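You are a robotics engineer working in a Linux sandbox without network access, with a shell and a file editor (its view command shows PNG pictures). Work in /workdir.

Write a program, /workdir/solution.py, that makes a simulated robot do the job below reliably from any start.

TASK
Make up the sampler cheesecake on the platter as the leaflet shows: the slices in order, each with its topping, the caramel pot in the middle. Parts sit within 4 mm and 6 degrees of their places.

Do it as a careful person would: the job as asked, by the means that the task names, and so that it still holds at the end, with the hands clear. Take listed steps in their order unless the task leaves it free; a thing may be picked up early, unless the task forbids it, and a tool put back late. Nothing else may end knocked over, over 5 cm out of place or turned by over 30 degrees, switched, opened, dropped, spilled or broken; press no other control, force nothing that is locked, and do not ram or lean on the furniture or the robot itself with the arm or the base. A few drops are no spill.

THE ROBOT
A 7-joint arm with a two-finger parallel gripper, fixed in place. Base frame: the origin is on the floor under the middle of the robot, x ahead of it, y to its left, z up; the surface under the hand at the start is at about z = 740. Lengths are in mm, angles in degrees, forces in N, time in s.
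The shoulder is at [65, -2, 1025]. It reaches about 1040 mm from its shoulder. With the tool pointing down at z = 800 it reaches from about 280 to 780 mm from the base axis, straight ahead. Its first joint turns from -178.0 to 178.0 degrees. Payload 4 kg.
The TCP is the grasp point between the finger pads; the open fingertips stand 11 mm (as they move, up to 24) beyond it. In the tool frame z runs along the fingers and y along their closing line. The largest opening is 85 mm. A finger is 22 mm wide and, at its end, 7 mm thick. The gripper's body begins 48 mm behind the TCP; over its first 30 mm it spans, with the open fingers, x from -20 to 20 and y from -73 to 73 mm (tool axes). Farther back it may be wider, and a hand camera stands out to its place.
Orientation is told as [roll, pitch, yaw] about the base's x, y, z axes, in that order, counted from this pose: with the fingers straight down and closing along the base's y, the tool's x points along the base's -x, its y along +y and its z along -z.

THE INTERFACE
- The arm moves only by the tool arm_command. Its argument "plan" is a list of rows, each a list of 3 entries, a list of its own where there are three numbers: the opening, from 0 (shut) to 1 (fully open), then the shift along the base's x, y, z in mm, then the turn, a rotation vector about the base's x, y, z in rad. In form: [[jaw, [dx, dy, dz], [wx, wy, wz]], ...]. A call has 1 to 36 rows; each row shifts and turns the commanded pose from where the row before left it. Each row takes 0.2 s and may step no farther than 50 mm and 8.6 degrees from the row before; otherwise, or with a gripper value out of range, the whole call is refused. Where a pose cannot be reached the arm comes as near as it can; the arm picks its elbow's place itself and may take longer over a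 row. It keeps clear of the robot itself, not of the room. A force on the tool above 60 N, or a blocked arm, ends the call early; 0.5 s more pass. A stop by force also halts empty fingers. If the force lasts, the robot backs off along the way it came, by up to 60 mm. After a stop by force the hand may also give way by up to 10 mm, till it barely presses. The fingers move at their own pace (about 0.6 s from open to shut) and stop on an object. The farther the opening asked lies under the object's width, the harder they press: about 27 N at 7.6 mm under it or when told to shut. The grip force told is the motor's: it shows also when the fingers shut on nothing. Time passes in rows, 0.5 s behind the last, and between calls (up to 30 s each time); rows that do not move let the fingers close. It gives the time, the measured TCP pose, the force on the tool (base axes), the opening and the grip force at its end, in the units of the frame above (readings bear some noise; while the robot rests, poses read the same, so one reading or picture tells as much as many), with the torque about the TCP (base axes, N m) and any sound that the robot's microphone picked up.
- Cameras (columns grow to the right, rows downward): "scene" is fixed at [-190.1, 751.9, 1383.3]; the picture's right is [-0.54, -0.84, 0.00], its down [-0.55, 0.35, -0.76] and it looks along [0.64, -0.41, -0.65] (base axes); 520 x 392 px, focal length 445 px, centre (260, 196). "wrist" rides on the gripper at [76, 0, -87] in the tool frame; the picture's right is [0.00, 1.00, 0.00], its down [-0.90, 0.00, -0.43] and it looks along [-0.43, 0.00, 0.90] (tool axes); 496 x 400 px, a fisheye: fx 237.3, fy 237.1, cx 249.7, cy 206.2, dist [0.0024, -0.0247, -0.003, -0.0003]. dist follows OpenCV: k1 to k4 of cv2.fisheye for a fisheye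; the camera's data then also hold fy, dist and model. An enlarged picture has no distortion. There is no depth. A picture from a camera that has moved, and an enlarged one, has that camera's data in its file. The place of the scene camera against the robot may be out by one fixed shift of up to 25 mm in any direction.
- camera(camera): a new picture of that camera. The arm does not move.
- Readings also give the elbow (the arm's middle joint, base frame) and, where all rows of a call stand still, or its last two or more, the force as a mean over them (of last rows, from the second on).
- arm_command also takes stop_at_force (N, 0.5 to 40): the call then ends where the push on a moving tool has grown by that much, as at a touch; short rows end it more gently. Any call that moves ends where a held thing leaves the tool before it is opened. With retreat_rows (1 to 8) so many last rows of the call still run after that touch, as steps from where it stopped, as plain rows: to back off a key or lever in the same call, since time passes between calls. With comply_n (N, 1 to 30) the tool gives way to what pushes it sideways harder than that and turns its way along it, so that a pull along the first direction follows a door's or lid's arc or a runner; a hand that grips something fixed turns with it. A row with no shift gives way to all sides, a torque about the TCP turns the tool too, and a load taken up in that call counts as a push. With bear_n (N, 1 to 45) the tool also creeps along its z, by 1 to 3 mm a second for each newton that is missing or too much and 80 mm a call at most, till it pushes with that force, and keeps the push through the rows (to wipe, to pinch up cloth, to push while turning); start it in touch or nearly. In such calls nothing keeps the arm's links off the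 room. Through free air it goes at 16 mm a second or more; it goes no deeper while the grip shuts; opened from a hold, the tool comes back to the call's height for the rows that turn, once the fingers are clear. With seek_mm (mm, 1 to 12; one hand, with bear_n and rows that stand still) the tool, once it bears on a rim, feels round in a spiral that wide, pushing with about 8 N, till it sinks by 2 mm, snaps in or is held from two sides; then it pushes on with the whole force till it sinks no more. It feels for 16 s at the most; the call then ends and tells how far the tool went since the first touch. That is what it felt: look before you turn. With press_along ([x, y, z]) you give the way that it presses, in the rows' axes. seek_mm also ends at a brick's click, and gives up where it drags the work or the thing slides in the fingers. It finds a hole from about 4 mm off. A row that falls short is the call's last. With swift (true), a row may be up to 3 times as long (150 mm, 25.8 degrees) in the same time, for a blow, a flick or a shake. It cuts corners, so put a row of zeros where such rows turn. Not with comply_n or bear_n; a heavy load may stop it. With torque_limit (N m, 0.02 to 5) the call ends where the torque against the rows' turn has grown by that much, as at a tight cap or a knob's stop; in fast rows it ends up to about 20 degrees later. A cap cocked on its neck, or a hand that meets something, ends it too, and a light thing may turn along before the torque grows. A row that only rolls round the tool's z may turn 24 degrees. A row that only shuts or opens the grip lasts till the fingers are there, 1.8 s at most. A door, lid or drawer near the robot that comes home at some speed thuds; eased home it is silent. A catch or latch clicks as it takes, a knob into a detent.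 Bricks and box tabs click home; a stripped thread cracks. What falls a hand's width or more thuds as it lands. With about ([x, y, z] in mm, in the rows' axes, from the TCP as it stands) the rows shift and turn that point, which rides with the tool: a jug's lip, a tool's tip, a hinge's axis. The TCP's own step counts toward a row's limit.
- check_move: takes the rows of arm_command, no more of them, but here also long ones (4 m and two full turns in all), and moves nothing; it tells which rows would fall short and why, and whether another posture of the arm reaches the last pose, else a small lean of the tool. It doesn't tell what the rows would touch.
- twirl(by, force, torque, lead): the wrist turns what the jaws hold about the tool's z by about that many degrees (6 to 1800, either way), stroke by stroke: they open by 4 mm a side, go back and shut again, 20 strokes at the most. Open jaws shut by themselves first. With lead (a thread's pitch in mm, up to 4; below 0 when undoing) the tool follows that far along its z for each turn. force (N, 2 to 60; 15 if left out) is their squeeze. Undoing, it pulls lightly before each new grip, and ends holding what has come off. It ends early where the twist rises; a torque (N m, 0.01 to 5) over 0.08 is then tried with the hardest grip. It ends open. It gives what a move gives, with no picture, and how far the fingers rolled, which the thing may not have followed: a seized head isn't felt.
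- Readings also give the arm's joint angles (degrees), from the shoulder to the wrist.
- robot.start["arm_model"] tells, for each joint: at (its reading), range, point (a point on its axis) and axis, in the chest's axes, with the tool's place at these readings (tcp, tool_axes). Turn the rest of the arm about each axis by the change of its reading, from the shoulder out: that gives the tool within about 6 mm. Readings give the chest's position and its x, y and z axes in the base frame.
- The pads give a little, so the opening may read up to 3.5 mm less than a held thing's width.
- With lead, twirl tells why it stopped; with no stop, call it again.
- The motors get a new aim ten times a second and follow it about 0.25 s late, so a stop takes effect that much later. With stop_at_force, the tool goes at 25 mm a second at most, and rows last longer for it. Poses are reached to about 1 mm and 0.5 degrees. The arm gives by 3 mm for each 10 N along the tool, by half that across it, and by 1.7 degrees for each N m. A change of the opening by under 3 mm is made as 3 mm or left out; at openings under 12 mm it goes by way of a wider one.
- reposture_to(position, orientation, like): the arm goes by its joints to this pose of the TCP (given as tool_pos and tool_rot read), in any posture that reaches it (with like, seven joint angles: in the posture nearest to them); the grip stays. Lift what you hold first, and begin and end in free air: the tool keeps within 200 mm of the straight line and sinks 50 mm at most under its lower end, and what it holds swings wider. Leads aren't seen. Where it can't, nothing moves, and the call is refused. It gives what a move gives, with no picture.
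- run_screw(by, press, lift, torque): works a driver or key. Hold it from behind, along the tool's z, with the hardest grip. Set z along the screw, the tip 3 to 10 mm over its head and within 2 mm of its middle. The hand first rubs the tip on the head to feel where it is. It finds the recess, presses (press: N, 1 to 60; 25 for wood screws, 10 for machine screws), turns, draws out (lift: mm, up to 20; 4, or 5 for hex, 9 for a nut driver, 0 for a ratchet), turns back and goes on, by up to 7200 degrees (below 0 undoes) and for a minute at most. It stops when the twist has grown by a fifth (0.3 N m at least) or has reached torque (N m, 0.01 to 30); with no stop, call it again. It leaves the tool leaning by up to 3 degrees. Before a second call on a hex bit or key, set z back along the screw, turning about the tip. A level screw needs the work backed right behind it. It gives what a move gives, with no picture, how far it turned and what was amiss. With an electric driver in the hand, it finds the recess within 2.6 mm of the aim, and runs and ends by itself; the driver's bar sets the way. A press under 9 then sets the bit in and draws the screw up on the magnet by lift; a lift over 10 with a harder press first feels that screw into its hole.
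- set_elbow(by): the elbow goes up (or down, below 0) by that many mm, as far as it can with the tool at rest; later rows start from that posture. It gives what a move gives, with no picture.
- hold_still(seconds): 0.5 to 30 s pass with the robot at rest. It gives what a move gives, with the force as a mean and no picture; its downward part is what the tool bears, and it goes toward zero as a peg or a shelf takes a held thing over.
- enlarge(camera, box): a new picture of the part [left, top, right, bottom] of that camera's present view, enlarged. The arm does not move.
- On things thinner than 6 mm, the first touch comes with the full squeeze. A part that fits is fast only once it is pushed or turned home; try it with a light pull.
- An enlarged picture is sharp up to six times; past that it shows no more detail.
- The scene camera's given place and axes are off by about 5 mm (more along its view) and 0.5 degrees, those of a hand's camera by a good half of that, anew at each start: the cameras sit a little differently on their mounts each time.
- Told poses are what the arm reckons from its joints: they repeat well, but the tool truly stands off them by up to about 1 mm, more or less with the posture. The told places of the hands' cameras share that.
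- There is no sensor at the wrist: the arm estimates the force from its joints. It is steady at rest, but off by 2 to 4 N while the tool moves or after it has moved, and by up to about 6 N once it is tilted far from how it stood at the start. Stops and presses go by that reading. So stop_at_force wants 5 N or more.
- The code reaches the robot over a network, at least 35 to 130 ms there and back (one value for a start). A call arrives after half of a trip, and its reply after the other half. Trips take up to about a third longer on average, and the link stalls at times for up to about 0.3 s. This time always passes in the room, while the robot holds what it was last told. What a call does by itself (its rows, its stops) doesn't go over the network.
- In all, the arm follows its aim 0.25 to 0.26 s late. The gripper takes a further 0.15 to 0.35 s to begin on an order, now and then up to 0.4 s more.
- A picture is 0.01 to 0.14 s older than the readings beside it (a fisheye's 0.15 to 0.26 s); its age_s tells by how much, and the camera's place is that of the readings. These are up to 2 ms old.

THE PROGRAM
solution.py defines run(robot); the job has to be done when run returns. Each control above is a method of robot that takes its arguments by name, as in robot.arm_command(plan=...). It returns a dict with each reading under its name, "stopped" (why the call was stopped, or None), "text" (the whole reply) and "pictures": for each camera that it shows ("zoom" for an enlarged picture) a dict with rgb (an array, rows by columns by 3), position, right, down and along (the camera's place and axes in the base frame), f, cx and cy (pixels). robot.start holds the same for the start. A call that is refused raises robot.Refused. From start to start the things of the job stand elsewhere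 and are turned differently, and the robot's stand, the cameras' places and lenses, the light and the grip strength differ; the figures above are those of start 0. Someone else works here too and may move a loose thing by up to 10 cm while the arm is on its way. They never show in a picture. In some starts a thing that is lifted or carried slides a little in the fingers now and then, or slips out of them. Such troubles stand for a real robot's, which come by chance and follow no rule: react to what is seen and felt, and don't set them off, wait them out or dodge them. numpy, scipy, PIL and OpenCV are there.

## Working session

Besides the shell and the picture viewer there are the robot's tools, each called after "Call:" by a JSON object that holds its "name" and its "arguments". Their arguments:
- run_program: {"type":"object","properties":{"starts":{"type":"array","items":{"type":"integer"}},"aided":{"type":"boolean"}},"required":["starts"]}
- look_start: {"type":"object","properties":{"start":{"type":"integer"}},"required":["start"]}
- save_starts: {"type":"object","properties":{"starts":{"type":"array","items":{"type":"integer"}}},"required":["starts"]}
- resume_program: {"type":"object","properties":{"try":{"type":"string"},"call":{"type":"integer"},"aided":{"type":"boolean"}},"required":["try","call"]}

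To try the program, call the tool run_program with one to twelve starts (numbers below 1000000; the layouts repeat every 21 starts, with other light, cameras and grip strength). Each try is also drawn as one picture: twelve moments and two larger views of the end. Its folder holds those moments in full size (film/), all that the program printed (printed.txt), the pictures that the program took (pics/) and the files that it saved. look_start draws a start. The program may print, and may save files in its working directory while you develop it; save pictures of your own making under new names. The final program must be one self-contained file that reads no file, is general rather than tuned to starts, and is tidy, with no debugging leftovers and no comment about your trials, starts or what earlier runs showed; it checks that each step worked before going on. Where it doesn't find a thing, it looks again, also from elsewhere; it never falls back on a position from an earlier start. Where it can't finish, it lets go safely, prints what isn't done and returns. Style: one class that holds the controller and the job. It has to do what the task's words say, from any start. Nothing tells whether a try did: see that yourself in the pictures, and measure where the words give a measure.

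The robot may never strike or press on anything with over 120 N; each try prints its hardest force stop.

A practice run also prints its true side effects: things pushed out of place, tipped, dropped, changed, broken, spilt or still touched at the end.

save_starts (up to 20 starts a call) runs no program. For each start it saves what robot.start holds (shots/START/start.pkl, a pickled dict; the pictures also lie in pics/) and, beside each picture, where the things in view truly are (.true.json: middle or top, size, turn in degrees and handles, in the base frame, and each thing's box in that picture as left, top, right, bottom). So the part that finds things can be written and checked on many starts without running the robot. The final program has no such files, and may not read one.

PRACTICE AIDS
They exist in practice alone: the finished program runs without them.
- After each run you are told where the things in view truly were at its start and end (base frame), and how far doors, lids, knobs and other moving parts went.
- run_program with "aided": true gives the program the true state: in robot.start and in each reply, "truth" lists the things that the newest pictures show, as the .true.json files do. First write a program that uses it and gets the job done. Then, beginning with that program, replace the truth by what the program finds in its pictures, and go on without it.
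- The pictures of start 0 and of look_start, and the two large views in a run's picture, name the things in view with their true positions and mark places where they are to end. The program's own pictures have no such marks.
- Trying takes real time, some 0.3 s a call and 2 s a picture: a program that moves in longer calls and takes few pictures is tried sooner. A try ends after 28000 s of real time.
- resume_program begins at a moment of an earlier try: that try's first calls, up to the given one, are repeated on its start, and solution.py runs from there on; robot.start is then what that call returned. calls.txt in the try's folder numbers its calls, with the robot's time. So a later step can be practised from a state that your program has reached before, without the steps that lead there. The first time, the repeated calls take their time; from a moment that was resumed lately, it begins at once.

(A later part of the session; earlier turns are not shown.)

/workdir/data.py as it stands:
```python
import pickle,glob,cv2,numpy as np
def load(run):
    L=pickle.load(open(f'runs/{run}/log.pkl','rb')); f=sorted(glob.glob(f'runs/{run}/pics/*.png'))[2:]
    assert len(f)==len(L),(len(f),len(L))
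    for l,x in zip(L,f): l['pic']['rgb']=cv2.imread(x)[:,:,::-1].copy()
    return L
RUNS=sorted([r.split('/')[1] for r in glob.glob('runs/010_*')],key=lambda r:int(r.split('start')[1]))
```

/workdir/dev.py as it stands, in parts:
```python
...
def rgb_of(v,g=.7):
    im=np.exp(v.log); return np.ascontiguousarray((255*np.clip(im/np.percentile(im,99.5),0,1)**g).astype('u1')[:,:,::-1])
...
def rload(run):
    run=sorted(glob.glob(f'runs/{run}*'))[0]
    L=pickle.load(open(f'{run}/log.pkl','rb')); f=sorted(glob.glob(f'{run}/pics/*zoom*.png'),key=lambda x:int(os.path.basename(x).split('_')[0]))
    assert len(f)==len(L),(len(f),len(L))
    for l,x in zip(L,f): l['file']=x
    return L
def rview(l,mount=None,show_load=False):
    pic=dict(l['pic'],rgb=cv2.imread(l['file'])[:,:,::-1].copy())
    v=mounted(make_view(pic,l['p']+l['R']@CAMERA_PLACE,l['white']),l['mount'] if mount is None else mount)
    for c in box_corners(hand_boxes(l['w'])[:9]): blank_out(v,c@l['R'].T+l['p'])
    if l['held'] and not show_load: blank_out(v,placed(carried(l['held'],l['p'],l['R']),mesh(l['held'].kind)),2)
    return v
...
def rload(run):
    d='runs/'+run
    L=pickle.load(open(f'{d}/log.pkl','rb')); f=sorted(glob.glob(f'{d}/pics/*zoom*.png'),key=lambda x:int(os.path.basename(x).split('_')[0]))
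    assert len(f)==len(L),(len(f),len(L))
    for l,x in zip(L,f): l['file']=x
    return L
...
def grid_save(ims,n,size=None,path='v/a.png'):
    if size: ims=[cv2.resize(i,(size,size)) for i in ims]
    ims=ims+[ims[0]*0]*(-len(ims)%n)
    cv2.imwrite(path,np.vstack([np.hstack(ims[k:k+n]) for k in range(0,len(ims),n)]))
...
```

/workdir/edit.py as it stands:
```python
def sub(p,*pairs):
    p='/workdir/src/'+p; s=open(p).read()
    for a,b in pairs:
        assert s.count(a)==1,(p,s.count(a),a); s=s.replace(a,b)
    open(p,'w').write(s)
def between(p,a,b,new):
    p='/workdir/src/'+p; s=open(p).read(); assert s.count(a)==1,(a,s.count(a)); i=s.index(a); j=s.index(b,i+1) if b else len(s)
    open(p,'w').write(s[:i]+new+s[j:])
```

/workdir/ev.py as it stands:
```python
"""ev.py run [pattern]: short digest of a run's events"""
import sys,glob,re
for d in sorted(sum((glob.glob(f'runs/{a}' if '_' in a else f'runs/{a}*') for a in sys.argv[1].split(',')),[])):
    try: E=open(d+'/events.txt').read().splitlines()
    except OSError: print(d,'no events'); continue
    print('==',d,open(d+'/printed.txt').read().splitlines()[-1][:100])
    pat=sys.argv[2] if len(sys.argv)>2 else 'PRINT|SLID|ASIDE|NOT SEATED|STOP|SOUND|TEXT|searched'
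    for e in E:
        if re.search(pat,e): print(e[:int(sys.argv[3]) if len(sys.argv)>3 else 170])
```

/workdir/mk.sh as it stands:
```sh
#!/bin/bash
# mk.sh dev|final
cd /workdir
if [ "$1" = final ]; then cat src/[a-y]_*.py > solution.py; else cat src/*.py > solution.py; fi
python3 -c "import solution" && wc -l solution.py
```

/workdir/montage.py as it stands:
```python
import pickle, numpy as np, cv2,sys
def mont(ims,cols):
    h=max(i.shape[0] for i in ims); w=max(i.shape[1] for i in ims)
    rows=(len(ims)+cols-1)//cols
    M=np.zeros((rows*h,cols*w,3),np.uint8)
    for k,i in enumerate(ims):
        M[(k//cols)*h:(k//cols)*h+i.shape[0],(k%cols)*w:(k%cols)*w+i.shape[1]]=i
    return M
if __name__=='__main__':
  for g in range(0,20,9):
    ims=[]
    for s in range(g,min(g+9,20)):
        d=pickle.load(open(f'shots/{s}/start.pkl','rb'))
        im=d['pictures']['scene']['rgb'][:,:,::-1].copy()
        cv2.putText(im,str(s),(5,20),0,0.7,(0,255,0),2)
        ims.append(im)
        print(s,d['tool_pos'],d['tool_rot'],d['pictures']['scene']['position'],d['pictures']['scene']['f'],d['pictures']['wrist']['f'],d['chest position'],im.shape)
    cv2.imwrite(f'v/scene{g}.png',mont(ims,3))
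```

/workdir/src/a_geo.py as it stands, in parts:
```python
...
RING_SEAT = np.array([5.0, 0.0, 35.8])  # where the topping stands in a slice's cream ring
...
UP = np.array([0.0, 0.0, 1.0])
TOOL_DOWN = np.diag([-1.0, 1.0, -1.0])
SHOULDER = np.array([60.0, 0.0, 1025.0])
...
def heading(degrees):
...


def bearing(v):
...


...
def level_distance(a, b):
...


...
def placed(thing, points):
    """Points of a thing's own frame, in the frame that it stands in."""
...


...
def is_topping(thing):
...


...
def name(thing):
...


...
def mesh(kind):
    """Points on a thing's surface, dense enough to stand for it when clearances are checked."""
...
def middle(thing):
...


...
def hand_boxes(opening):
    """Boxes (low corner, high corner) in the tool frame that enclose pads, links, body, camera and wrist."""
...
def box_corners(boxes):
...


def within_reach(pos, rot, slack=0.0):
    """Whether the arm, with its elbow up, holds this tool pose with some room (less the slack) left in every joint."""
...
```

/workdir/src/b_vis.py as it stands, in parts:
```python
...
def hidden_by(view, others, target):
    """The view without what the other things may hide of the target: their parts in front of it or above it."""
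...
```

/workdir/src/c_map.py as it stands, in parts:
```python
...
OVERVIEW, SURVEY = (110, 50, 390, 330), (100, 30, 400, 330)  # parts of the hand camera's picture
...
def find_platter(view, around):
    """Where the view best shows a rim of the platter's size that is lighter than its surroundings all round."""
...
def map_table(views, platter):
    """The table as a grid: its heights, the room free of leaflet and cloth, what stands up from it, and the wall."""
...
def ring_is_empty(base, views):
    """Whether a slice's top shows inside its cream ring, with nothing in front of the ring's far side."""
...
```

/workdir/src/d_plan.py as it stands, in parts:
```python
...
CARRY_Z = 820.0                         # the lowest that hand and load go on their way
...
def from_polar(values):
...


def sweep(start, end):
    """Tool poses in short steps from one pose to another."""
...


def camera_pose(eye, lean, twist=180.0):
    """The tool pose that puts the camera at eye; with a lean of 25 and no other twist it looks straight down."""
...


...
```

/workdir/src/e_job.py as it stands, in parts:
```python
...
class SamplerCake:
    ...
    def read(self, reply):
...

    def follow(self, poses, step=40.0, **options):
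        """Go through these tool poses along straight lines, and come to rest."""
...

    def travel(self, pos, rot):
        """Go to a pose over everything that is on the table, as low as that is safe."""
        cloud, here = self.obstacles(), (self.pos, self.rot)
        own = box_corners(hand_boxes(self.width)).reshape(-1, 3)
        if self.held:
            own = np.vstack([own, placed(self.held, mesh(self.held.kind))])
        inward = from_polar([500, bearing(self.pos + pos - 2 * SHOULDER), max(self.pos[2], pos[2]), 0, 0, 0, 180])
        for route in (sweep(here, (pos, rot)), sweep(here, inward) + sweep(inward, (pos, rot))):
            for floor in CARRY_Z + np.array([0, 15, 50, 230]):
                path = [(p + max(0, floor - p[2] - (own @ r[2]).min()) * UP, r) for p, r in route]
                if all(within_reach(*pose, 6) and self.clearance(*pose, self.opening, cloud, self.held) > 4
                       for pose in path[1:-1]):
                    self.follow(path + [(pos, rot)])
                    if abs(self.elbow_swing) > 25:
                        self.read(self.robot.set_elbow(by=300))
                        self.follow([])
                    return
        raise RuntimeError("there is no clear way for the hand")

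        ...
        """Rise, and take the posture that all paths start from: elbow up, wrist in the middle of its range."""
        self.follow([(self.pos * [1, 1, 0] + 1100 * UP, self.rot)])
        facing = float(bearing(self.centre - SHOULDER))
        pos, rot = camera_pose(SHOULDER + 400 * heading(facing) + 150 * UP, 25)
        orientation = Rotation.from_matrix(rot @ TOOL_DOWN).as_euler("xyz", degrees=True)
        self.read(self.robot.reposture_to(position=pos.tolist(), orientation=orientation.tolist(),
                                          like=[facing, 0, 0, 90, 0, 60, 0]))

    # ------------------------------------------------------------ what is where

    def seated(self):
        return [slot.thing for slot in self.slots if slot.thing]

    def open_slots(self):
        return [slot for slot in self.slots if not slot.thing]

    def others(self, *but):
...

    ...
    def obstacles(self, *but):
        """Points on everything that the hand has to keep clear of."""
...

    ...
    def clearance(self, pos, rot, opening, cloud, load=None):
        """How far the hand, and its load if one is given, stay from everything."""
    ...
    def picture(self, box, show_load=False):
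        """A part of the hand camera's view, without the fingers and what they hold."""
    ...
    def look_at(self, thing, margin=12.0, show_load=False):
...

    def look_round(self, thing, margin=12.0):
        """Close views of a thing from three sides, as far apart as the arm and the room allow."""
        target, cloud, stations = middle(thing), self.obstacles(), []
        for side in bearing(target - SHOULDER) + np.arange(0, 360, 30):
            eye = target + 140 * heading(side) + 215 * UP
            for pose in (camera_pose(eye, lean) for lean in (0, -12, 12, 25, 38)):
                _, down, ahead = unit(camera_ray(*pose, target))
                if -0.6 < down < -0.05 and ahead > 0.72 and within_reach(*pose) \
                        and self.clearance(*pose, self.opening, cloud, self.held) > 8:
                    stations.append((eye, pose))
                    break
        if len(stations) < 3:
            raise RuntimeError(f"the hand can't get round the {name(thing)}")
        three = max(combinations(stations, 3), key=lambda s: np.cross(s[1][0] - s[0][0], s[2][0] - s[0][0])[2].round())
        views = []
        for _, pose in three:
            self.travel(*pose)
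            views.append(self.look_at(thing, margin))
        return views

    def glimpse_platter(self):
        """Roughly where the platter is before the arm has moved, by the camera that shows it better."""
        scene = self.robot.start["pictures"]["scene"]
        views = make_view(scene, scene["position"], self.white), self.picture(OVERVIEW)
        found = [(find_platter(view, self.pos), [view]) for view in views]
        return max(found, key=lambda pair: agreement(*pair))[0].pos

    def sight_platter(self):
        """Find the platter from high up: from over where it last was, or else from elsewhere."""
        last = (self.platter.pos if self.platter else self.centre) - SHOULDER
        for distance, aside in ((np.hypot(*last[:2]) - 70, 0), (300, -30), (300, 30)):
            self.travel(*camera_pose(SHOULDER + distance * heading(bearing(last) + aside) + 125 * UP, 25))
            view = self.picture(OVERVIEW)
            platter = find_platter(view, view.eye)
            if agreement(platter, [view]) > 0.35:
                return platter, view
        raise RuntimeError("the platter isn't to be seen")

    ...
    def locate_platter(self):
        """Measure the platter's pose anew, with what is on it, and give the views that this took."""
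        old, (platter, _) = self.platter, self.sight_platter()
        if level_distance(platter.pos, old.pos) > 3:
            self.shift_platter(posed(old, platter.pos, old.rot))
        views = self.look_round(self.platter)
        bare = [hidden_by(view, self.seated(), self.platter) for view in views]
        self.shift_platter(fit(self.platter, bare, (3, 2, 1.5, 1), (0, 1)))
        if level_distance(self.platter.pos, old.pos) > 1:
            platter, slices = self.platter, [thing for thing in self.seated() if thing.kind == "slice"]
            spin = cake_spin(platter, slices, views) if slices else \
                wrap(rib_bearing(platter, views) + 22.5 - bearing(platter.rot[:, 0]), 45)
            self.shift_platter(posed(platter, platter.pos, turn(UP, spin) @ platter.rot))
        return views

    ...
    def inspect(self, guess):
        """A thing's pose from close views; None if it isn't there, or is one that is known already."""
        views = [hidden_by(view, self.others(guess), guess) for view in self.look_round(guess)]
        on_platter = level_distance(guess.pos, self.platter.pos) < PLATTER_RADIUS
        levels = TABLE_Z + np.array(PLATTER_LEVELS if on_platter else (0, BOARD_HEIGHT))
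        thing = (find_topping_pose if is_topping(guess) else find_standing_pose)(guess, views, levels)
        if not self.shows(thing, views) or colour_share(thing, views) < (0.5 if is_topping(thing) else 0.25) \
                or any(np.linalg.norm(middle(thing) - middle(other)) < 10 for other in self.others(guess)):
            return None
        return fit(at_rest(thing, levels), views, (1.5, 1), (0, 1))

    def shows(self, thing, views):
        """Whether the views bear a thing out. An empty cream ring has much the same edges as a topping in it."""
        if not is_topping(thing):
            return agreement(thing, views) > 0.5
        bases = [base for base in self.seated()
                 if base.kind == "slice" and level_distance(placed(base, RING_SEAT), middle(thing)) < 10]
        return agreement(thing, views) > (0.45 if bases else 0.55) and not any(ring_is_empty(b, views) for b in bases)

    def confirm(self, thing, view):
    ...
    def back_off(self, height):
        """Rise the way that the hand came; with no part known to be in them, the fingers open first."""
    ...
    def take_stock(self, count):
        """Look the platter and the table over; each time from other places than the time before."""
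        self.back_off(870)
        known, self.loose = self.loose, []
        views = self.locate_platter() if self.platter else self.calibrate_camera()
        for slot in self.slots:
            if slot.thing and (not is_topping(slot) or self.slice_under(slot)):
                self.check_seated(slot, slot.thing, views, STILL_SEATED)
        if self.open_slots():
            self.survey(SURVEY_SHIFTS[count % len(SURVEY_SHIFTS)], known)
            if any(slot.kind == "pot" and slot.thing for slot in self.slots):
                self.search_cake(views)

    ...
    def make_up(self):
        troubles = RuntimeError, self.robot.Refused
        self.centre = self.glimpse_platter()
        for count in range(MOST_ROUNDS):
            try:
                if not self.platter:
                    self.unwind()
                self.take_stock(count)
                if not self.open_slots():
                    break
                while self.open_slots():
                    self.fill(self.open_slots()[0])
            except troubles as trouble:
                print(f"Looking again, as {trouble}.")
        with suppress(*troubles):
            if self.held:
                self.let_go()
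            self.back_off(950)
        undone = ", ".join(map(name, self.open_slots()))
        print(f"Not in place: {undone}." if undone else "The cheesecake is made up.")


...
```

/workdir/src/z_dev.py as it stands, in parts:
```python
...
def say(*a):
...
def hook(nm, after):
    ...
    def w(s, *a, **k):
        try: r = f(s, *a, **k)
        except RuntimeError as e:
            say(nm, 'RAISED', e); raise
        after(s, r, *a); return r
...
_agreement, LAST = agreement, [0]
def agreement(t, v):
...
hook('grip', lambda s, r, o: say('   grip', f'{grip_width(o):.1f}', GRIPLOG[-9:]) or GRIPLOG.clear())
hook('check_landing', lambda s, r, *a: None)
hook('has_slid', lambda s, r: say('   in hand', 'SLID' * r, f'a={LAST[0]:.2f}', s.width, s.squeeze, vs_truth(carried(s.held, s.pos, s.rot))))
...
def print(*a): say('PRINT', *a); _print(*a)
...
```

```bash
cd /workdir && python3 - <<'E'
from edit import *
between('e_job.py','    def travel(self, pos, rot):','    # ------------------------------------------------------------ what is where','''    def route(self, pos, rot):
        """A path to a pose over everything that is on the table, as low as that is safe; None if there is none."""
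        cloud, here = self.obstacles(), (self.pos, self.rot)
        own = box_corners(hand_boxes(self.width)).reshape(-1, 3)
        if self.held:
            own = np.vstack([own, placed(self.held, mesh(self.held.kind))])
        inward = from_polar([500, bearing(self.pos + pos - 2 * SHOULDER), max(self.pos[2], pos[2]), 0, 0, 0, 180])
        for poses in (sweep(here, (pos, rot)), sweep(here, inward) + sweep(inward, (pos, rot))):
            for floor in CARRY_Z + np.array([0, 15, 50, 230]):
                path = [(p + max(0, floor - p[2] - (own @ r[2]).min()) * UP, r) for p, r in poses]
                if all(within_reach(*pose, 6) and self.clearance(*pose, self.opening, cloud, self.held) > 4
                       for pose in path[1:-1]):
                    return path + [(pos, rot)]
        return None

    def go_if_clear(self, pos, rot):
        """Go to a pose if there is a way, and tell whether there was."""
        path = self.route(pos, rot)
        if path:
            self.follow(path)
            if abs(self.elbow_swing) > 25:
                self.read(self.robot.set_elbow(by=300))
                self.follow([])
        return bool(path)

    def travel(self, pos, rot):
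        if not self.go_if_clear(pos, rot):
            raise RuntimeError("there is no clear way for the hand")

    def unwind(self):
        """At first, and if the hand is cornered: rise, and take a posture with the elbow up and the wrist untwisted."""
        facing = float(bearing(self.centre - SHOULDER))
        pos, rot = camera_pose(SHOULDER + 400 * heading(facing) + 150 * UP, 25)
        if self.platter and self.route(pos, rot):
            return
        self.follow([(self.pos * [1, 1, 0] + 1100 * UP, self.rot)])
        orientation = Rotation.from_matrix(rot @ TOOL_DOWN).as_euler("xyz", degrees=True)
        self.read(self.robot.reposture_to(position=pos.tolist(), orientation=orientation.tolist(),
                                          like=[facing, 0, 0, 90, 0, 60, 0]))

''')
between('e_job.py','''        if len(stations) < 3:''','''    def glimpse_platter''','''        three = max(combinations(stations, 3), default=stations,
                    key=lambda s: np.cross(s[1][0] - s[0][0], s[2][0] - s[0][0])[2].round())
        return [self.look_at(thing, margin) for _, pose in three if self.go_if_clear(*pose)]

''')
sub('e_job.py',
('''        """Close views of a thing from three sides, as far apart as the arm and the room allow."""''',
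 '''        """Close views of a thing from up to three sides, as far apart as the arm and the room allow."""'''),
('''            self.travel(*camera_pose(SHOULDER + distance * heading(bearing(last) + aside) + 125 * UP, 25))
            view = self.picture(OVERVIEW)
            platter = find_platter(view, view.eye)
            if agreement(platter, [view]) > 0.35:
                return platter, view
''','''            if self.go_if_clear(*camera_pose(SHOULDER + distance * heading(bearing(last) + aside) + 125 * UP, 25)):
                view = self.picture(OVERVIEW)
                platter = find_platter(view, view.eye)
                if agreement(platter, [view]) > 0.35:
                    return platter, view
'''),
('''        views = self.look_round(self.platter)
''','''        views = self.look_round(self.platter)
        if len(views) < 2:
            raise RuntimeError("the hand can't get round the platter")
'''),
('''        views = []
        for ahead, left in stations:
            self.travel(*camera_pose(SHOULDER + frame @ [ahead, left + aside, 125], 25))
            views.append(self.picture(SURVEY))
        self.table = map_table(views, self.platter)
''','''        poses = [camera_pose(SHOULDER + frame @ [ahead, left + aside, 125], 25) for ahead, left in stations]
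        views = [self.picture(SURVEY) for pose in poses if self.go_if_clear(*pose)]
        if len(views) < 6:
            raise RuntimeError("the hand can't get over the whole table")
        self.table = map_table(views, self.platter)
'''),
('''        views = [hidden_by(view, self.others(guess), guess) for view in self.look_round(guess)]
''','''        views = [hidden_by(view, self.others(guess), guess) for view in self.look_round(guess)]
        if len(views) < 2:
            return None
'''),
('''        if not is_topping(thing):
            return agreement(thing, views) > 0.5
        bases = [base for base in self.seated()
                 if base.kind == "slice" and level_distance(placed(base, RING_SEAT), middle(thing)) < 10]
        return agreement(thing, views) > (0.45 if bases else 0.55) and not any(ring_is_empty(b, views) for b in bases)
''','''        bases = [base for base in self.seated() if base.kind == "slice" and is_topping(thing)
                 and level_distance(placed(base, RING_SEAT), middle(thing)) < 10]
        least = 0.55 if thing.kind == "meringue" and not bases else 0.5     # cloth and paper have its colour
        return agreement(thing, views) > least and not any(ring_is_empty(base, views) for base in bases)
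'''),
('''        self.back_off(870)
''','''        self.back_off(870)
        self.unwind()
'''),
('''                if not self.platter:
                    self.unwind()
''',''),
('''        troubles = RuntimeError, self.robot.Refused
''','''        troubles = RuntimeError, ValueError, IndexError, self.robot.Refused
'''))
E
python3 - <<'E'
import re
s=open('/workdir/src/z_dev.py').read()
s=s.replace("except RuntimeError as e:","except (RuntimeError, ValueError, IndexError) as e:")
s=s.replace("say(nm, 'RAISED', e); raise","say(nm, 'RAISED', e, '' if isinstance(e, RuntimeError) else traceback.format_exc()); raise")
s=s.replace("hook('check_landing'","hook('go_if_clear', lambda s, r, p, R: r or say('NO WAY', p))\nhook('shows', lambda s, r, t, v: r or say('   not shown', name(t), len(v), f'{LAST[0]:.2f}'))\nhook('check_landing'")
open('/workdir/src/z_dev.py','w').write(s)
E
sed -i 's/any(True for _ in \[\])//' chk.py; ./mk.sh dev; awk 'length>120{print FILENAME": "FNR": "length}' src/[a-e]*.py
```

```text
1553 solution.py
```

Call:
{"name": "run_program", "arguments": {"starts": [302,309,301,400,401,402,403,404], "aided": true}}

```text
start 302: the program ran to its end; ended at 809 s after 455 calls; force stops 0; side effects: none; picture: runs/032_start302/film.png
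truly, at the start (base frame, mm): ribbed platter middle [502.0, 428.0, 748.0], turned 55.0 degrees; strawberry cheesecake slice middle [288.0, 446.0, 771.0], turned 148.0 degrees; lemon cheesecake slice middle [161.0, 488.0, 771.0], turned 135.0 degrees; chocolate cheesecake slice middle [346.0, 673.0, 771.0], turned 135.0 degrees; blackberry cheesecake slice middle [215.0, 665.0, 761.0], turned -148.0 degrees; strawberry cheesecake slice middle [285.0, 611.0, 771.0], turned 135.0 degrees; lemon cheesecake slice middle [414.0, 626.0, 771.0], turned 126.0 degrees; chocolate cheesecake slice middle [218.0, 389.0, 771.0], turned 19.0 degrees; blackberry cheesecake slice middle [223.0, 550.0, 771.0], turned 135.0 degrees; strawberry middle [566.0, 221.0, 763.0], turned 30.0 degrees; meringue middle [687.0, 261.0, 763.0], turned -3.0 degrees; truffle middle [549.0, 95.0, 761.0], turned -176.0 degrees; blackberry middle [474.0, 161.0, 761.0], turned -48.0 degrees; strawberry middle [579.0, 153.0, 763.0], turned 89.0 degrees; meringue middle [598.0, 68.0, 763.0], turned 147.0 degrees; blackberry middle [706.0, 139.0, 751.0], turned -71.0 degrees
truly, at the end (base frame, mm): ribbed platter middle [502.0, 428.0, 748.0], turned 55.0 degrees; strawberry cheesecake slice middle [456.0, 459.0, 773.0], turned 145.0 degrees; lemon cheesecake slice middle [447.0, 418.0, 773.0], turned -170.0 degrees; chocolate cheesecake slice middle [533.0, 473.0, 773.0], turned 55.0 degrees; blackberry cheesecake slice middle [492.0, 482.0, 773.0], turned 100.0 degrees; strawberry cheesecake slice middle [547.0, 397.0, 773.0], turned -35.0 degrees; lemon cheesecake slice middle [556.0, 438.0, 773.0], turned 11.0 degrees; chocolate cheesecake slice middle [470.0, 383.0, 773.0], turned -125.0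 degrees; blackberry cheesecake slice middle [512.0, 373.0, 773.0], turned -80.0 degrees; strawberry middle [453.0, 462.0, 801.0], turned 54.0 degrees; meringue middle [561.0, 438.0, 801.0], turned 15.0 degrees; truffle middle [536.0, 476.0, 799.0], turned -150.0 degrees; blackberry middle [492.0, 487.0, 799.0], turned -23.0 degrees; strawberry middle [550.0, 394.0, 801.0], turned 115.0 degrees; meringue middle [443.0, 417.0, 801.0], turned 175.0 degrees; truffle middle [468.0, 379.0, 799.0], turned -14.0 degrees
The cheesecake is made up.
seated 17 pictures 161 real 929s cpu 96s

start 309: the program ran to its end; ended at 974 s after 527 calls; force stops 0; side effects: none; picture: runs/032_start309/film.png
truly, at the start (base frame, mm): ribbed platter middle [484.0, 486.0, 748.0], turned -46.0 degrees; strawberry cheesecake slice middle [306.0, 526.0, 771.0], turned 134.0 degrees; lemon cheesecake slice middle [151.0, 531.0, 771.0], turned -1.0 degrees; chocolate cheesecake slice middle [385.0, 751.0, 771.0], turned -94.0 degrees; blackberry cheesecake slice middle [368.0, 587.0, 771.0], turned 59.0 degrees; strawberry cheesecake slice middle [253.0, 713.0, 771.0], turned 90.0 degrees; lemon cheesecake slice middle [156.0, 663.0, 765.0], turned -40.0 degrees; chocolate cheesecake slice middle [199.0, 444.0, 767.0], turned 15.0 degrees; blackberry cheesecake slice middle [225.0, 619.0, 771.0], turned 134.0 degrees; strawberry middle [643.0, 351.0, 763.0], turned 163.0 degrees; meringue middle [694.0, 260.0, 763.0], turned 137.0 degrees; truffle middle [439.0, 274.0, 751.0], turned 8.0 degrees; blackberry middle [524.0, 209.0, 761.0], turned 7.0 degrees; strawberry middle [696.0, 198.0, 753.0], turned -55.0 degrees; meringue middle [579.0, 90.0, 753.0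], turned 26.0 degrees; truffle middle [738.0, 229.0, 750.0], turned -116.0 degrees
truly, at the end (base frame, mm): ribbed platter middle [484.0, 486.0, 748.0], turned -46.0 degrees; strawberry cheesecake slice middle [446.0, 526.0, 773.0], turned 134.0 degrees; lemon cheesecake slice middle [429.0, 487.0, 773.0], turned 179.0 degrees; chocolate cheesecake slice middle [444.0, 447.0, 773.0], turned -137.0 degrees; blackberry cheesecake slice middle [485.0, 541.0, 773.0], turned 89.0 degrees; strawberry cheesecake slice middle [523.0, 446.0, 773.0], turned -46.0 degrees; lemon cheesecake slice middle [539.0, 485.0, 773.0], turned -2.0 degrees; chocolate cheesecake slice middle [524.0, 524.0, 773.0], turned 43.0 degrees; blackberry cheesecake slice middle [482.0, 431.0, 773.0], turned -91.0 degrees; strawberry middle [443.0, 529.0, 801.0], turned 178.0 degrees; meringue middle [544.0, 486.0, 801.0], turned 156.0 degrees; truffle middle [528.0, 527.0, 799.0], turned 81.0 degrees; blackberry middle [487.0, 546.0, 799.0], turned 28.0 degrees; strawberry middle [526.0, 442.0, 801.0], turned 36.0 degrees; meringue middle [425.0, 487.0, 801.0], turned 32.0 degrees; truffle middle [442.0, 444.0, 799.0], turned -3.0 degrees
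Looking again, as the platter isn't to be seen.
The cheesecake is made up.
seated 17 pictures 190 real 1131s cpu 120s

start 301: the program ran to its end; ended at 1058 s after 602 calls; force stops 0; side effects: none; picture: runs/032_start301/film.png
truly, at the start (base frame, mm): ribbed platter middle [476.0, 335.0, 748.0], turned -139.0 degrees; strawberry cheesecake slice middle [460.0, 552.0, 771.0], turned 166.0 degrees; lemon cheesecake slice middle [198.0, 446.0, 771.0], turned 138.0 degrees; chocolate cheesecake slice middle [440.0, 646.0, 769.0], turned 127.0 degrees; blackberry cheesecake slice middle [340.0, 444.0, 771.0], turned -9.0 degrees; strawberry cheesecake slice middle [386.0, 703.0, 767.0], turned -69.0 degrees; lemon cheesecake slice middle [259.0, 640.0, 761.0], turned -33.0 degrees; chocolate cheesecake slice middle [244.0, 353.0, 771.0], turned 4.0 degrees; blackberry cheesecake slice middle [322.0, 576.0, 771.0], turned 170.0 degrees; strawberry middle [760.0, 313.0, 763.0], turned -73.0 degrees; meringue middle [602.0, 188.0, 763.0], turned 83.0 degrees; truffle middle [457.0, 193.0, 750.0], turned 52.0 degrees; blackberry middle [630.0, 40.0, 761.0], turned 169.0 degrees; strawberry middle [766.0, 237.0, 763.0], turned 93.0 degrees; meringue middle [619.0, -16.0, 753.0], turned -132.0 degrees; truffle middle [662.0, 112.0, 761.0], turned -68.0 degrees
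truly, at the end (base frame, mm): ribbed platter middle [476.0, 335.0, 748.0], turned -139.0 degrees; strawberry cheesecake slice middle [440.0, 375.0, 773.0], turned 131.0 degrees; lemon cheesecake slice middle [422.0, 338.0, 773.0], turned 177.0 degrees; chocolate cheesecake slice middle [519.0, 371.0, 773.0], turned 42.0 degrees; blackberry cheesecake slice middle [480.0, 389.0, 773.0], turned 87.0 degrees; strawberry cheesecake slice middle [514.0, 293.0, 773.0], turned -49.0 degrees; lemon cheesecake slice middle [532.0, 331.0, 773.0], turned -3.0 degrees; chocolate cheesecake slice middle [435.0, 297.0, 773.0], turned -138.0 degrees; blackberry cheesecake slice middle [473.0, 280.0, 773.0], turned -93.0 degrees; strawberry middle [436.0, 378.0, 801.0], turned -52.0 degrees; meringue middle [537.0, 330.0, 801.0], turned 108.0 degrees; truffle middle [431.0, 293.0, 799.0], turned 24.0 degrees; blackberry middle [481.0, 394.0, 799.0], turned -153.0 degrees; strawberry middle [516.0, 288.0, 801.0], turned 104.0 degrees; meringue middle [417.0, 338.0, 801.0], turned -48.0 degrees; truffle middle [523.0, 375.0, 799.0], turned -39.0 degrees
Looking again, as the arm stopped: stopped in row 2: the force on the tool changed by as much as was asked; the commanded pose now lies on the row's line, as far along as the tool got.
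Looking again, as the arm stopped: stopped in row 6: the held thing left the tool; the commanded pose is now the measured one.
The cheesecake is made up.
seated 17 pictures 211 real 1252s cpu 130s

start 400: the program ran to its end; ended at 978 s after 554 calls; force stops 0; side effects: none; picture: runs/032_start400/film.png
truly, at the start (base frame, mm): ribbed platter middle [509.0, 364.0, 748.0], turned -50.0 degrees; strawberry cheesecake slice middle [418.0, 509.0, 771.0], turned 9.0 degrees; lemon cheesecake slice middle [170.0, 461.0, 771.0], turned 16.0 degrees; chocolate cheesecake slice middle [374.0, 665.0, 771.0], turned -160.0 degrees; blackberry cheesecake slice middle [248.0, 635.0, 761.0], turned 13.0 degrees; strawberry cheesecake slice middle [352.0, 572.0, 771.0], turned -155.0 degrees; lemon cheesecake slice middle [457.0, 586.0, 771.0], turned 137.0 degrees; chocolate cheesecake slice middle [253.0, 372.0, 771.0], turned -88.0 degrees; blackberry cheesecake slice middle [269.0, 523.0, 771.0], turned 137.0 degrees; strawberry middle [774.0, 245.0, 763.0], turned -22.0 degrees; meringue middle [605.0, 199.0, 763.0], turned -118.0 degrees; truffle middle [549.0, 87.0, 761.0], turned 89.0 degrees; blackberry middle [567.0, -17.0, 750.0], turned 133.0 degrees; strawberry middle [749.0, 107.0, 753.0], turned -166.0 degrees; meringue middle [476.0, 169.0, 753.0], turned 81.0 degrees; truffle middle [699.0, 148.0, 761.0], turned -177.0 degrees
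truly, at the end (base frame, mm): ribbed platter middle [509.0, 364.0, 748.0], turned -50.0 degrees; strawberry cheesecake slice middle [545.0, 321.0, 773.0], turned -50.0 degrees; lemon cheesecake slice middle [454.0, 368.0, 773.0], turned 175.0 degrees; chocolate cheesecake slice middle [552.0, 399.0, 773.0], turned 40.0 degrees; blackberry cheesecake slice middle [514.0, 418.0, 773.0], turned 85.0 degrees; strawberry cheesecake slice middle [474.0, 406.0, 773.0], turned 130.0 degrees; lemon cheesecake slice middle [564.0, 358.0, 773.0], turned -5.0 degrees; chocolate cheesecake slice middle [468.0, 329.0, 773.0], turned -141.0 degrees; blackberry cheesecake slice middle [505.0, 309.0, 773.0], turned -95.0 degrees; strawberry middle [470.0, 410.0, 801.0], turned 2.0 degrees; meringue middle [569.0, 358.0, 801.0], turned -91.0 degrees; truffle middle [555.0, 402.0, 799.0], turned 125.0 degrees; blackberry middle [515.0, 424.0, 799.0], turned -117.0 degrees; strawberry middle [547.0, 317.0, 801.0], turned -87.0 degrees; meringue middle [449.0, 368.0, 801.0], turned 162.0 degrees; truffle middle [464.0, 326.0, 799.0], turned -142.0 degrees
Looking again, as the truffle isn't where it was.
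The cheesecake is made up.
seated 17 pictures 195 real 1128s cpu 116s

start 401: the program ran to its end; ended at 888 s after 502 calls; force stops 0; side effects: none; picture: runs/032_start401/film.png
truly, at the start (base frame, mm): ribbed platter middle [532.0, 313.0, 748.0], turned 43.0 degrees; strawberry cheesecake slice middle [325.0, 377.0, 771.0], turned 135.0 degrees; lemon cheesecake slice middle [180.0, 408.0, 771.0], turned 154.0 degrees; chocolate cheesecake slice middle [383.0, 615.0, 771.0], turned -36.0 degrees; blackberry cheesecake slice middle [387.0, 439.0, 771.0], turned 135.0 degrees; strawberry cheesecake slice middle [320.0, 505.0, 771.0], turned 135.0 degrees; lemon cheesecake slice middle [460.0, 513.0, 771.0], turned -127.0 degrees; chocolate cheesecake slice middle [255.0, 278.0, 771.0], turned 79.0 degrees; blackberry cheesecake slice middle [234.0, 473.0, 771.0], turned 129.0 degrees; strawberry middle [720.0, 253.0, 763.0], turned -39.0 degrees; meringue middle [706.0, 89.0, 763.0], turned -123.0 degrees; truffle middle [564.0, 47.0, 761.0], turned 34.0 degrees; blackberry middle [507.0, 60.0, 761.0], turned 159.0 degrees; strawberry middle [619.0, 125.0, 763.0], turned -96.0 degrees; meringue middle [668.0, -41.0, 753.0], turned 133.0 degrees; truffle middle [748.0, 150.0, 761.0], turned 43.0 degrees
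truly, at the end (base frame, mm): ribbed platter middle [532.0, 313.0, 748.0], turned 43.0 degrees; strawberry cheesecake slice middle [569.0, 274.0, 773.0], turned -46.0 degrees; lemon cheesecake slice middle [587.0, 312.0, 773.0], turned -2.0 degrees; chocolate cheesecake slice middle [572.0, 351.0, 773.0], turned 44.0 degrees; blackberry cheesecake slice middle [531.0, 258.0, 773.0], turned -92.0 degrees; strawberry cheesecake slice middle [494.0, 354.0, 773.0], turned 133.0 degrees; lemon cheesecake slice middle [477.0, 315.0, 773.0], turned 178.0 degrees; chocolate cheesecake slice middle [492.0, 276.0, 773.0], turned -136.0 degrees; blackberry cheesecake slice middle [533.0, 369.0, 773.0], turned 89.0 degrees; strawberry middle [491.0, 358.0, 801.0], turned -15.0 degrees; meringue middle [590.0, 312.0, 801.0], turned -100.0 degrees; truffle middle [576.0, 356.0, 799.0], turned 67.0 degrees; blackberry middle [532.0, 254.0, 799.0], turned -178.0 degrees; strawberry middle [572.0, 270.0, 801.0], turned -95.0 degrees; meringue middle [471.0, 315.0, 801.0], turned -157.0 degrees; truffle middle [489.0, 273.0, 799.0], turned 63.0 degrees
Looking again, as the caramel pot isn't where it was.
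The cheesecake is made up.
seated 17 pictures 179 real 1034s cpu 108s

start 402: the program ran to its end; ended at 975 s after 538 calls; force stops 0; side effects: none; picture: runs/032_start402/film.png
truly, at the start (base frame, mm): ribbed platter middle [570.0, -105.0, 748.0], turned -91.0 degrees; strawberry cheesecake slice middle [512.0, 48.0, 771.0], turned -100.0 degrees; lemon cheesecake slice middle [403.0, 196.0, 771.0], turned -127.0 degrees; chocolate cheesecake slice middle [679.0, 175.0, 771.0], turned 87.0 degrees; blackberry cheesecake slice middle [687.0, 267.0, 761.0], turned -122.0 degrees; strawberry cheesecake slice middle [592.0, 179.0, 771.0], turned 87.0 degrees; lemon cheesecake slice middle [574.0, 258.0, 765.0], turned -168.0 degrees; chocolate cheesecake slice middle [379.0, 89.0, 771.0], turned 100.0 degrees; blackberry cheesecake slice middle [509.0, 144.0, 771.0], turned -56.0 degrees; strawberry middle [471.0, -448.0, 753.0], turned -66.0 degrees; meringue middle [479.0, -313.0, 763.0], turned 152.0 degrees; truffle middle [359.0, -371.0, 751.0], turned -10.0 degrees; blackberry middle [341.0, -306.0, 750.0], turned 78.0 degrees; strawberry middle [475.0, -357.0, 763.0], turned 4.0 degrees; meringue middle [392.0, -256.0, 763.0], turned -10.0 degrees; truffle middle [624.0, -268.0, 761.0], turned -97.0 degrees
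truly, at the end (base frame, mm): ribbed platter middle [570.0, -105.0, 748.0], turned -91.0 degrees; strawberry cheesecake slice middle [571.0, -51.0, 773.0], turned 89.0 degrees; lemon cheesecake slice middle [532.0, -66.0, 773.0], turned 135.0 degrees; chocolate cheesecake slice middle [626.0, -105.0, 773.0], turned -1.0 degrees; blackberry cheesecake slice middle [610.0, -66.0, 773.0], turned 44.0 degrees; strawberry cheesecake slice middle [570.0, -160.0, 773.0], turned -91.0 degrees; lemon cheesecake slice middle [609.0, -144.0, 773.0], turned -46.0 degrees; chocolate cheesecake slice middle [516.0, -105.0, 773.0], turned -180.0 degrees; blackberry cheesecake slice middle [531.0, -143.0, 773.0], turned -135.0 degrees; strawberry middle [570.0, -165.0, 801.0], turned 4.0 degrees; meringue middle [613.0, -148.0, 801.0], turned -172.0 degrees; truffle middle [631.0, -105.0, 799.0], turned -82.0 degrees; blackberry middle [529.0, -147.0, 799.0], turned -21.0 degrees; strawberry middle [571.0, -46.0, 801.0], turned 45.0 degrees; meringue middle [529.0, -62.0, 801.0], turned 10.0 degrees; truffle middle [512.0, -104.0, 799.0], turned -72.0 degrees
The cheesecake is made up.
seated 17 pictures 186 real 1306s cpu 125s

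start 403: the program ran to its end; ended at 819 s after 460 calls; force stops 0; side effects: none; picture: runs/032_start403/film.png
truly, at the start (base frame, mm): ribbed platter middle [387.0, 303.0, 748.0], turned -37.0 degrees; strawberry cheesecake slice middle [203.0, 664.0, 761.0], turned -10.0 degrees; lemon cheesecake slice middle [99.0, 441.0, 771.0], turned -34.0 degrees; chocolate cheesecake slice middle [311.0, 638.0, 771.0], turned 135.0 degrees; blackberry cheesecake slice middle [339.0, 493.0, 771.0], turned -77.0 degrees; strawberry cheesecake slice middle [249.0, 576.0, 771.0], turned 135.0 degrees; lemon cheesecake slice middle [122.0, 595.0, 761.0], turned 7.0 degrees; chocolate cheesecake slice middle [192.0, 386.0, 771.0], turned 135.0 degrees; blackberry cheesecake slice middle [201.0, 502.0, 771.0], turned 26.0 degrees; strawberry middle [669.0, 337.0, 763.0], turned -80.0 degrees; meringue middle [664.0, 258.0, 763.0], turned -96.0 degrees; truffle middle [561.0, -23.0, 751.0], turned 34.0 degrees; blackberry middle [456.0, 121.0, 761.0], turned 163.0 degrees; strawberry middle [689.0, 90.0, 753.0], turned 135.0 degrees; meringue middle [581.0, 7.0, 753.0], turned -140.0 degrees; truffle middle [618.0, 181.0, 761.0], turned -101.0 degrees
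truly, at the end (base frame, mm): ribbed platter middle [387.0, 303.0, 748.0], turned -37.0 degrees; strawberry cheesecake slice middle [345.0, 335.0, 773.0], turned 143.0 degrees; lemon cheesecake slice middle [333.0, 295.0, 773.0], turned -172.0 degrees; chocolate cheesecake slice middle [420.0, 346.0, 773.0], turned 53.0 degrees; blackberry cheesecake slice middle [396.0, 248.0, 773.0], turned -82.0 degrees; strawberry cheesecake slice middle [432.0, 269.0, 773.0], turned -37.0 degrees; lemon cheesecake slice middle [442.0, 310.0, 773.0], turned 8.0 degrees; chocolate cheesecake slice middle [354.0, 259.0, 773.0], turned -127.0 degrees; blackberry cheesecake slice middle [380.0, 357.0, 773.0], turned 98.0 degrees; strawberry middle [341.0, 337.0, 801.0], turned -36.0 degrees; meringue middle [447.0, 310.0, 801.0], turned -84.0 degrees; truffle middle [351.0, 256.0, 799.0], turned 38.0 degrees; blackberry middle [398.0, 244.0, 799.0], turned 173.0 degrees; strawberry middle [435.0, 267.0, 801.0], turned 176.0 degrees; meringue middle [329.0, 295.0, 801.0], turned -66.0 degrees; truffle middle [424.0, 351.0, 799.0], turned -87.0 degrees
The cheesecake is made up.
seated 17 pictures 162 real 972s cpu 96s

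start 404: the program ran to its end; ended at 792 s after 450 calls; force stops 0; side effects: none; picture: runs/032_start404/film.png
truly, at the start (base frame, mm): ribbed platter middle [619.0, 404.0, 748.0], turned 34.0 degrees; strawberry cheesecake slice middle [395.0, 448.0, 771.0], turned 135.0 degrees; lemon cheesecake slice middle [251.0, 461.0, 771.0], turned -10.0 degrees; chocolate cheesecake slice middle [467.0, 611.0, 771.0], turned 18.0 degrees; blackberry cheesecake slice middle [490.0, 507.0, 771.0], turned 146.0 degrees; strawberry cheesecake slice middle [391.0, 576.0, 771.0], turned 135.0 degrees; lemon cheesecake slice middle [351.0, 671.0, 761.0], turned 30.0 degrees; chocolate cheesecake slice middle [358.0, 344.0, 771.0], turned -138.0 degrees; blackberry cheesecake slice middle [329.0, 514.0, 771.0], turned 135.0 degrees; strawberry middle [793.0, 49.0, 753.0], turned 74.0 degrees; meringue middle [767.0, 208.0, 763.0], turned 31.0 degrees; truffle middle [575.0, 165.0, 761.0], turned 147.0 degrees; blackberry middle [735.0, 14.0, 751.0], turned -175.0 degrees; strawberry middle [853.0, 226.0, 763.0], turned -11.0 degrees; meringue middle [633.0, 69.0, 763.0], turned 31.0 degrees; truffle middle [769.0, 153.0, 761.0], turned -108.0 degrees
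truly, at the end (base frame, mm): ribbed platter middle [619.0, 404.0, 748.0], turned 34.0 degrees; strawberry cheesecake slice middle [650.0, 359.0, 773.0], turned -56.0 degrees; lemon cheesecake slice middle [565.0, 415.0, 773.0], turned 169.0 degrees; chocolate cheesecake slice middle [664.0, 434.0, 773.0], turned 34.0 degrees; blackberry cheesecake slice middle [629.0, 458.0, 773.0], turned 79.0 degrees; strawberry cheesecake slice middle [588.0, 449.0, 773.0], turned 124.0 degrees; lemon cheesecake slice middle [673.0, 393.0, 773.0], turned -11.0 degrees; chocolate cheesecake slice middle [573.0, 372.0, 773.0], turned -146.0 degrees; blackberry cheesecake slice middle [609.0, 349.0, 773.0], turned -101.0 degrees; strawberry middle [653.0, 355.0, 801.0], turned 128.0 degrees; meringue middle [677.0, 391.0, 801.0], turned 54.0 degrees; truffle middle [569.0, 369.0, 799.0], turned 151.0 degrees; blackberry middle [609.0, 346.0, 799.0], turned -121.0 degrees; strawberry middle [585.0, 454.0, 801.0], turned 32.0 degrees; meringue middle [560.0, 417.0, 801.0], turned 64.0 degrees; truffle middle [667.0, 436.0, 799.0], turned -74.0 degrees
The cheesecake is made up.
seated 17 pictures 169 real 927s cpu 93s
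```

```bash
cd /workdir && python3 chk.py 032 | cut -c1-200; python3 ev.py 032 'NO WAY|not shown|RAISED|STOP|NOT SEATED' 130; grep -B6 "isn't to be seen" runs/032_start309/events.txt | head -8 | cut -c1-150;  grep -B5 -A3 "STOP stopped in row [24]: the force" runs/032_start301/events.txt | cut -c1-120,190-230
```

```text
032_start301 OK 15 [2.7 1.  0. ] [] aside 3 spikes [] [t483] arm stopped: stopped in row 2: the ; [t672] arm stopped: stopped in row 6: the 
032_start302 OK 15 [1.2 1.  0. ] [] aside 0 spikes [] 
032_start309 OK 15 [2. 1. 0.] [] aside 3 spikes [] [t19] platter isn't to be seen.; [t873]    NOT SEATED
032_start400 OK 15 [1.3 1.  0. ] [] aside 2 spikes [] [t600] truffle isn't where it was.
032_start401 OK 15 [2.3 1.  0. ] [] aside 0 spikes [] [t566] caramel pot isn't where it was.
032_start402 OK 15 [2.2 1.  0. ] [] aside 4 spikes [] 
032_start403 OK 15 [2.9 0.  0. ] [] aside 0 spikes [] 
032_start404 OK 15 [2.3 0.  0. ] [] aside 0 spikes [] 
== runs/032_start301 seated 17 pictures 211 real 1252s cpu 130s
[171 p74 t310] STOP stopped in row 2: the held thing left the tool; the commanded pose is now the measured one [-0.8, -0.7, 0.2] 4
[270 p104 t482] STOP stopped in row 4: the force on the tool changed by as much as was asked; the commanded pose now lies on the r
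[271 p104 t483] STOP stopped in row 2: the force on the tool changed by as much as was asked; the commanded pose now lies on the r
[381 p140 t672] STOP stopped in row 6: the held thing left the tool; the commanded pose is now the measured one [-0.4, 0.4, 0.1] 4
== runs/032_start302 seated 17 pictures 161 real 929s cpu 96s
== runs/032_start309 seated 17 pictures 190 real 1131s cpu 120s
[10 p4 t19] calibrate_camera RAISED the platter isn't to be seen 
[464 p168 t864]    not shown blackberry 1 0.69
[470 p171 t873]    NOT SEATED
== runs/032_start400 seated 17 pictures 195 real 1128s cpu 116s
[338 p125 t600] confirm RAISED the truffle isn't where it was 
[423 p156 t737]    not shown strawberry 1 0.78
== runs/032_start401 seated 17 pictures 179 real 1034s cpu 108s
[166 p74 t303] STOP stopped in row 2: the held thing left the tool; the commanded pose is now the measured one [-0.4, 0.8, 0.4] 52
[207 p85 t372] STOP stopped in row 2: the held thing left the tool; the commanded pose is now the measured one [1.8, 0.7, 1.8] 51.
[243 p95 t435] STOP stopped in row 2: the held thing left the tool; the commanded pose is now the measured one [0.5, 0.3, 0.2] 49.
[262 p100 t469] STOP stopped in row 2: the held thing left the tool; the commanded pose is now the measured one [0.5, -0.2, -0.8] 
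[280 p105 t504] STOP stopped in row 2: the held thing left the tool; the commanded pose is now the measured one [0.4, 1.4, 0.4] 57
[316 p114 t566] confirm RAISED the caramel pot isn't where it was 
== runs/032_start402 seated 17 pictures 186 real 1306s cpu 125s
== runs/032_start403 seated 17 pictures 162 real 972s cpu 96s
== runs/032_start404 seated 17 pictures 169 real 927s cpu 93s
[358 p136 t638]    not shown strawberry 1 0.82
[378 p144 t672]    not shown blackberry 1 0.66
[402 p152 t713]    not shown blackberry 1 0.79
[10 p4 t19] calibrate_camera RAISED the platter isn't to be seen 
[10 p4 t19] PRINT Looking again, as the platter isn't to be seen.
[262 p101 t469]    goal seat polar [588.5  92.3] lean 30
[266 p102 t477]    in hand SLID a=0.73 49.6 2.4 d=[-0.6  0.7 -0.9] tilt 2/0 dyaw -0.4
[266 p102 t477]    goal seat polar [588.5  92.3] lean 32
[268 p103 t478]    in hand  a=0.71 49.6 1.9 d=[-0.8  0.2 -1.2] tilt 0/2 dyaw 0.3
[269 p104 t478]    confirm platter [0.2 0.2] 0.0 a=0.79 d=[ 0.7 -0.8  0.5] tilt 0/0 dyaw 0.5
[270 p104 t482] STOP stopped in row 4: the force on the tool changed by as much as was asked; the commanded pose now lie9.6 2.4
[271 p104 t483] STOP stopped in row 2: the force on the tool changed by as much as was asked; the commanded pose now lie9.6 2.8
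[271 p104 t483] PRINT Looking again, as the arm stopped: stopped in row 2: the force on the tool changed by as much as w as the tool got.
[280 p108 t498] platter [476.4 334.2 740. ] d=[ 0.4 -0.8  0.5] tilt 0/0 dyaw 0.5
[280 p108 t498]    SEATED strawberry slice a=0.69 d=[-0.5 -0.8 -0.4] tilt 0/0 dyaw -0.1 [ 1.1 -0.   0. ] -0.6
```

```bash
cd /workdir && awk -F, '{n=substr($1,2)+0} (n>=266&&n<=272)||(n>=306&&n<=320)' runs/032_start301/trace.txt | cut -c1-170; cat > t72.py <<'E'
from dev import *
L=rload('032_start301'); l=L[103]
ims=[rgb_of(rview(L[i],show_load=True)) for i in (102,103)]
L2=rload('032_start309'); ims+=[rgb_of(rview(L2[i])) for i in range(4)]
for i in range(4):
    v=rview(L2[i]); p=find_platter(v,v.eye); print(p.pos,agreement(p,[v]))
print([e for e in open('runs/032_start309/events.txt') if re.match(r'\[4(5[5-9]|[67]\d) ',e)][:9] if (re:=__import__('re')) else 0)
grid_save(ims,3,400)
E
python3 t72.py
```

```text
(267, 478.5, [514.7, 374.0, 845.8], [-0.5, 32.2, 131.4], [62.4, 53.7, 15.0, 69.3, 21.6, 65.9, -111.6], [-2.2, -0.5, 0.6], 49.6, 1.9, 5)
(270, 481.9, [513.7, 374.9, 799.9], [-0.3, 32.6, 131.3], [62.9, 57.9, 15.5, 70.1, 21.3, 61.9, -114.0], [-3.2, -1.0, 2.5], 49.6, 2.4, 5)
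(271, 483.0, [514.0, 375.0, 799.7], [0.0, 32.5, 131.7], [62.8, 58.0, 15.4, 69.8, 21.3, 62.1, -113.6], [-2.7, -1.0, 2.5], 49.6, 2.8, 3)
(272, 484.7, [514.7, 375.3, 869.3], [-0.1, 32.4, 131.6], [62.8, 52.3, 15.6, 67.7, 21.0, 68.8, -109.7], [-1.7, 0.4, -0.2], 49.6, 3.0, 6)
(307, 545.9, [513.6, 374.3, 845.6], [0.0, 32.0, 131.7], [64.7, 54.3, 19.9, 69.1, 17.0, 65.4, -108.4], [-1.8, 0.2, -0.8], 49.6, 2.7, 2)
(309, 547.6, [514.7, 374.1, 862.2], [-0.2, 31.4, 131.6], [64.3, 52.7, 19.8, 68.7, 16.7, 66.6, -107.2], [-1.9, -0.2, -0.1], 49.6, 2.1, 5)
(311, 549.5, [513.5, 373.9, 862.8], [-0.2, 33.6, 131.6], [65.8, 53.5, 20.8, 68.5, 17.9, 67.3, -108.5], [-2.7, -0.8, 0.1], 49.6, 2.6, 5)
(313, 551.2, [513.6, 375.1, 860.8], [-0.5, 31.8, 131.5], [64.9, 52.8, 20.1, 69.0, 16.9, 66.2, -107.7], [-2.0, -0.8, 0.4], 49.6, 1.6, 5)
(316, 554.8, [514.6, 374.2, 808.8], [0.1, 33.6, 132.3], [65.8, 58.0, 20.8, 70.1, 17.5, 61.9, -110.5], [-1.9, 0.1, 1.1], 49.6, 3.2, 5)
(317, 555.9, [513.5, 374.5, 808.8], [-0.5, 33.3, 131.5], [65.9, 57.8, 20.8, 70.3, 17.3, 61.6, -111.0], [-1.8, -0.5, 1.3], 49.6, 2.4, 3)
(318, 557.1, [514.4, 375.0, 808.9], [-0.2, 34.0, 131.6], [66.1, 58.3, 21.1, 69.7, 17.5, 62.3, -111.1], [-2.4, -0.6, 0.5], 49.6, 2.7, 3)
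(319, 558.2, [513.6, 374.9, 803.3], [-0.4, 33.3, 131.5], [65.9, 58.3, 20.8, 70.4, 17.2, 61.1, -111.3], [-3.4, -0.3, 1.2], 49.6, 2.6, 3)
(320, 559.4, [513.6, 374.9, 803.3], [-0.4, 33.3, 131.5], [65.9, 58.3, 20.8, 70.4, 17.2, 61.1, -111.3], [-3.4, -0.3, 1.7], 58.4, 0.0, 2)
[483.04 484.13 740.  ] 0.4848964123149843
[483.69 489.23 740.  ] 0.34043316991361755
[329.55  78.4  740.  ] 0.1855470668948143
[ 57.54 344.95 740.  ] 0.16096502872978788
['[455 p166 t853]    in hand  a=0.76 20.5 2.6 d=[  -3.8 -119.    61.8] tilt 0/0 \n', '[456 p167 t853]    confirm blackberry slice [ 0.1 -0.1] -0.9 a=0.70 d=[ 0.9  0.7 -0.4] tilt 0/0 dyaw -1.4\n', '[464 p168 t864]    not shown blackberry 1 0.69\n', '[470 p171 t873] inspect blackberry [484.1 427.  787.8] tilt 0 z 787.8 0.73 d=[  -1.9 -118.2    0.3] tilt 0/0 \n', '[470 p171 t873]    NOT SEATED\n', '[470 p171 t873] hold blackberry slant 0 pos [ 0.   0.  32.3] polar [603.1 182. ] lean 0\n', '[472 p172 t882]    confirm blackberry [-0.6 -0.5] 0.0 a=0.65 d=[  -2.5 -118.7    0.3] tilt 0/0 \n', '[474 p173 t885]    confirm blackberry [0.5 0. ] 0.0 a=0.73 d=[  -2.  -118.7    0.3] tilt 0/0 \n', "[476 p173 t888]    grip 21.0 ['19.6:20.5/1.2']\n"]
```

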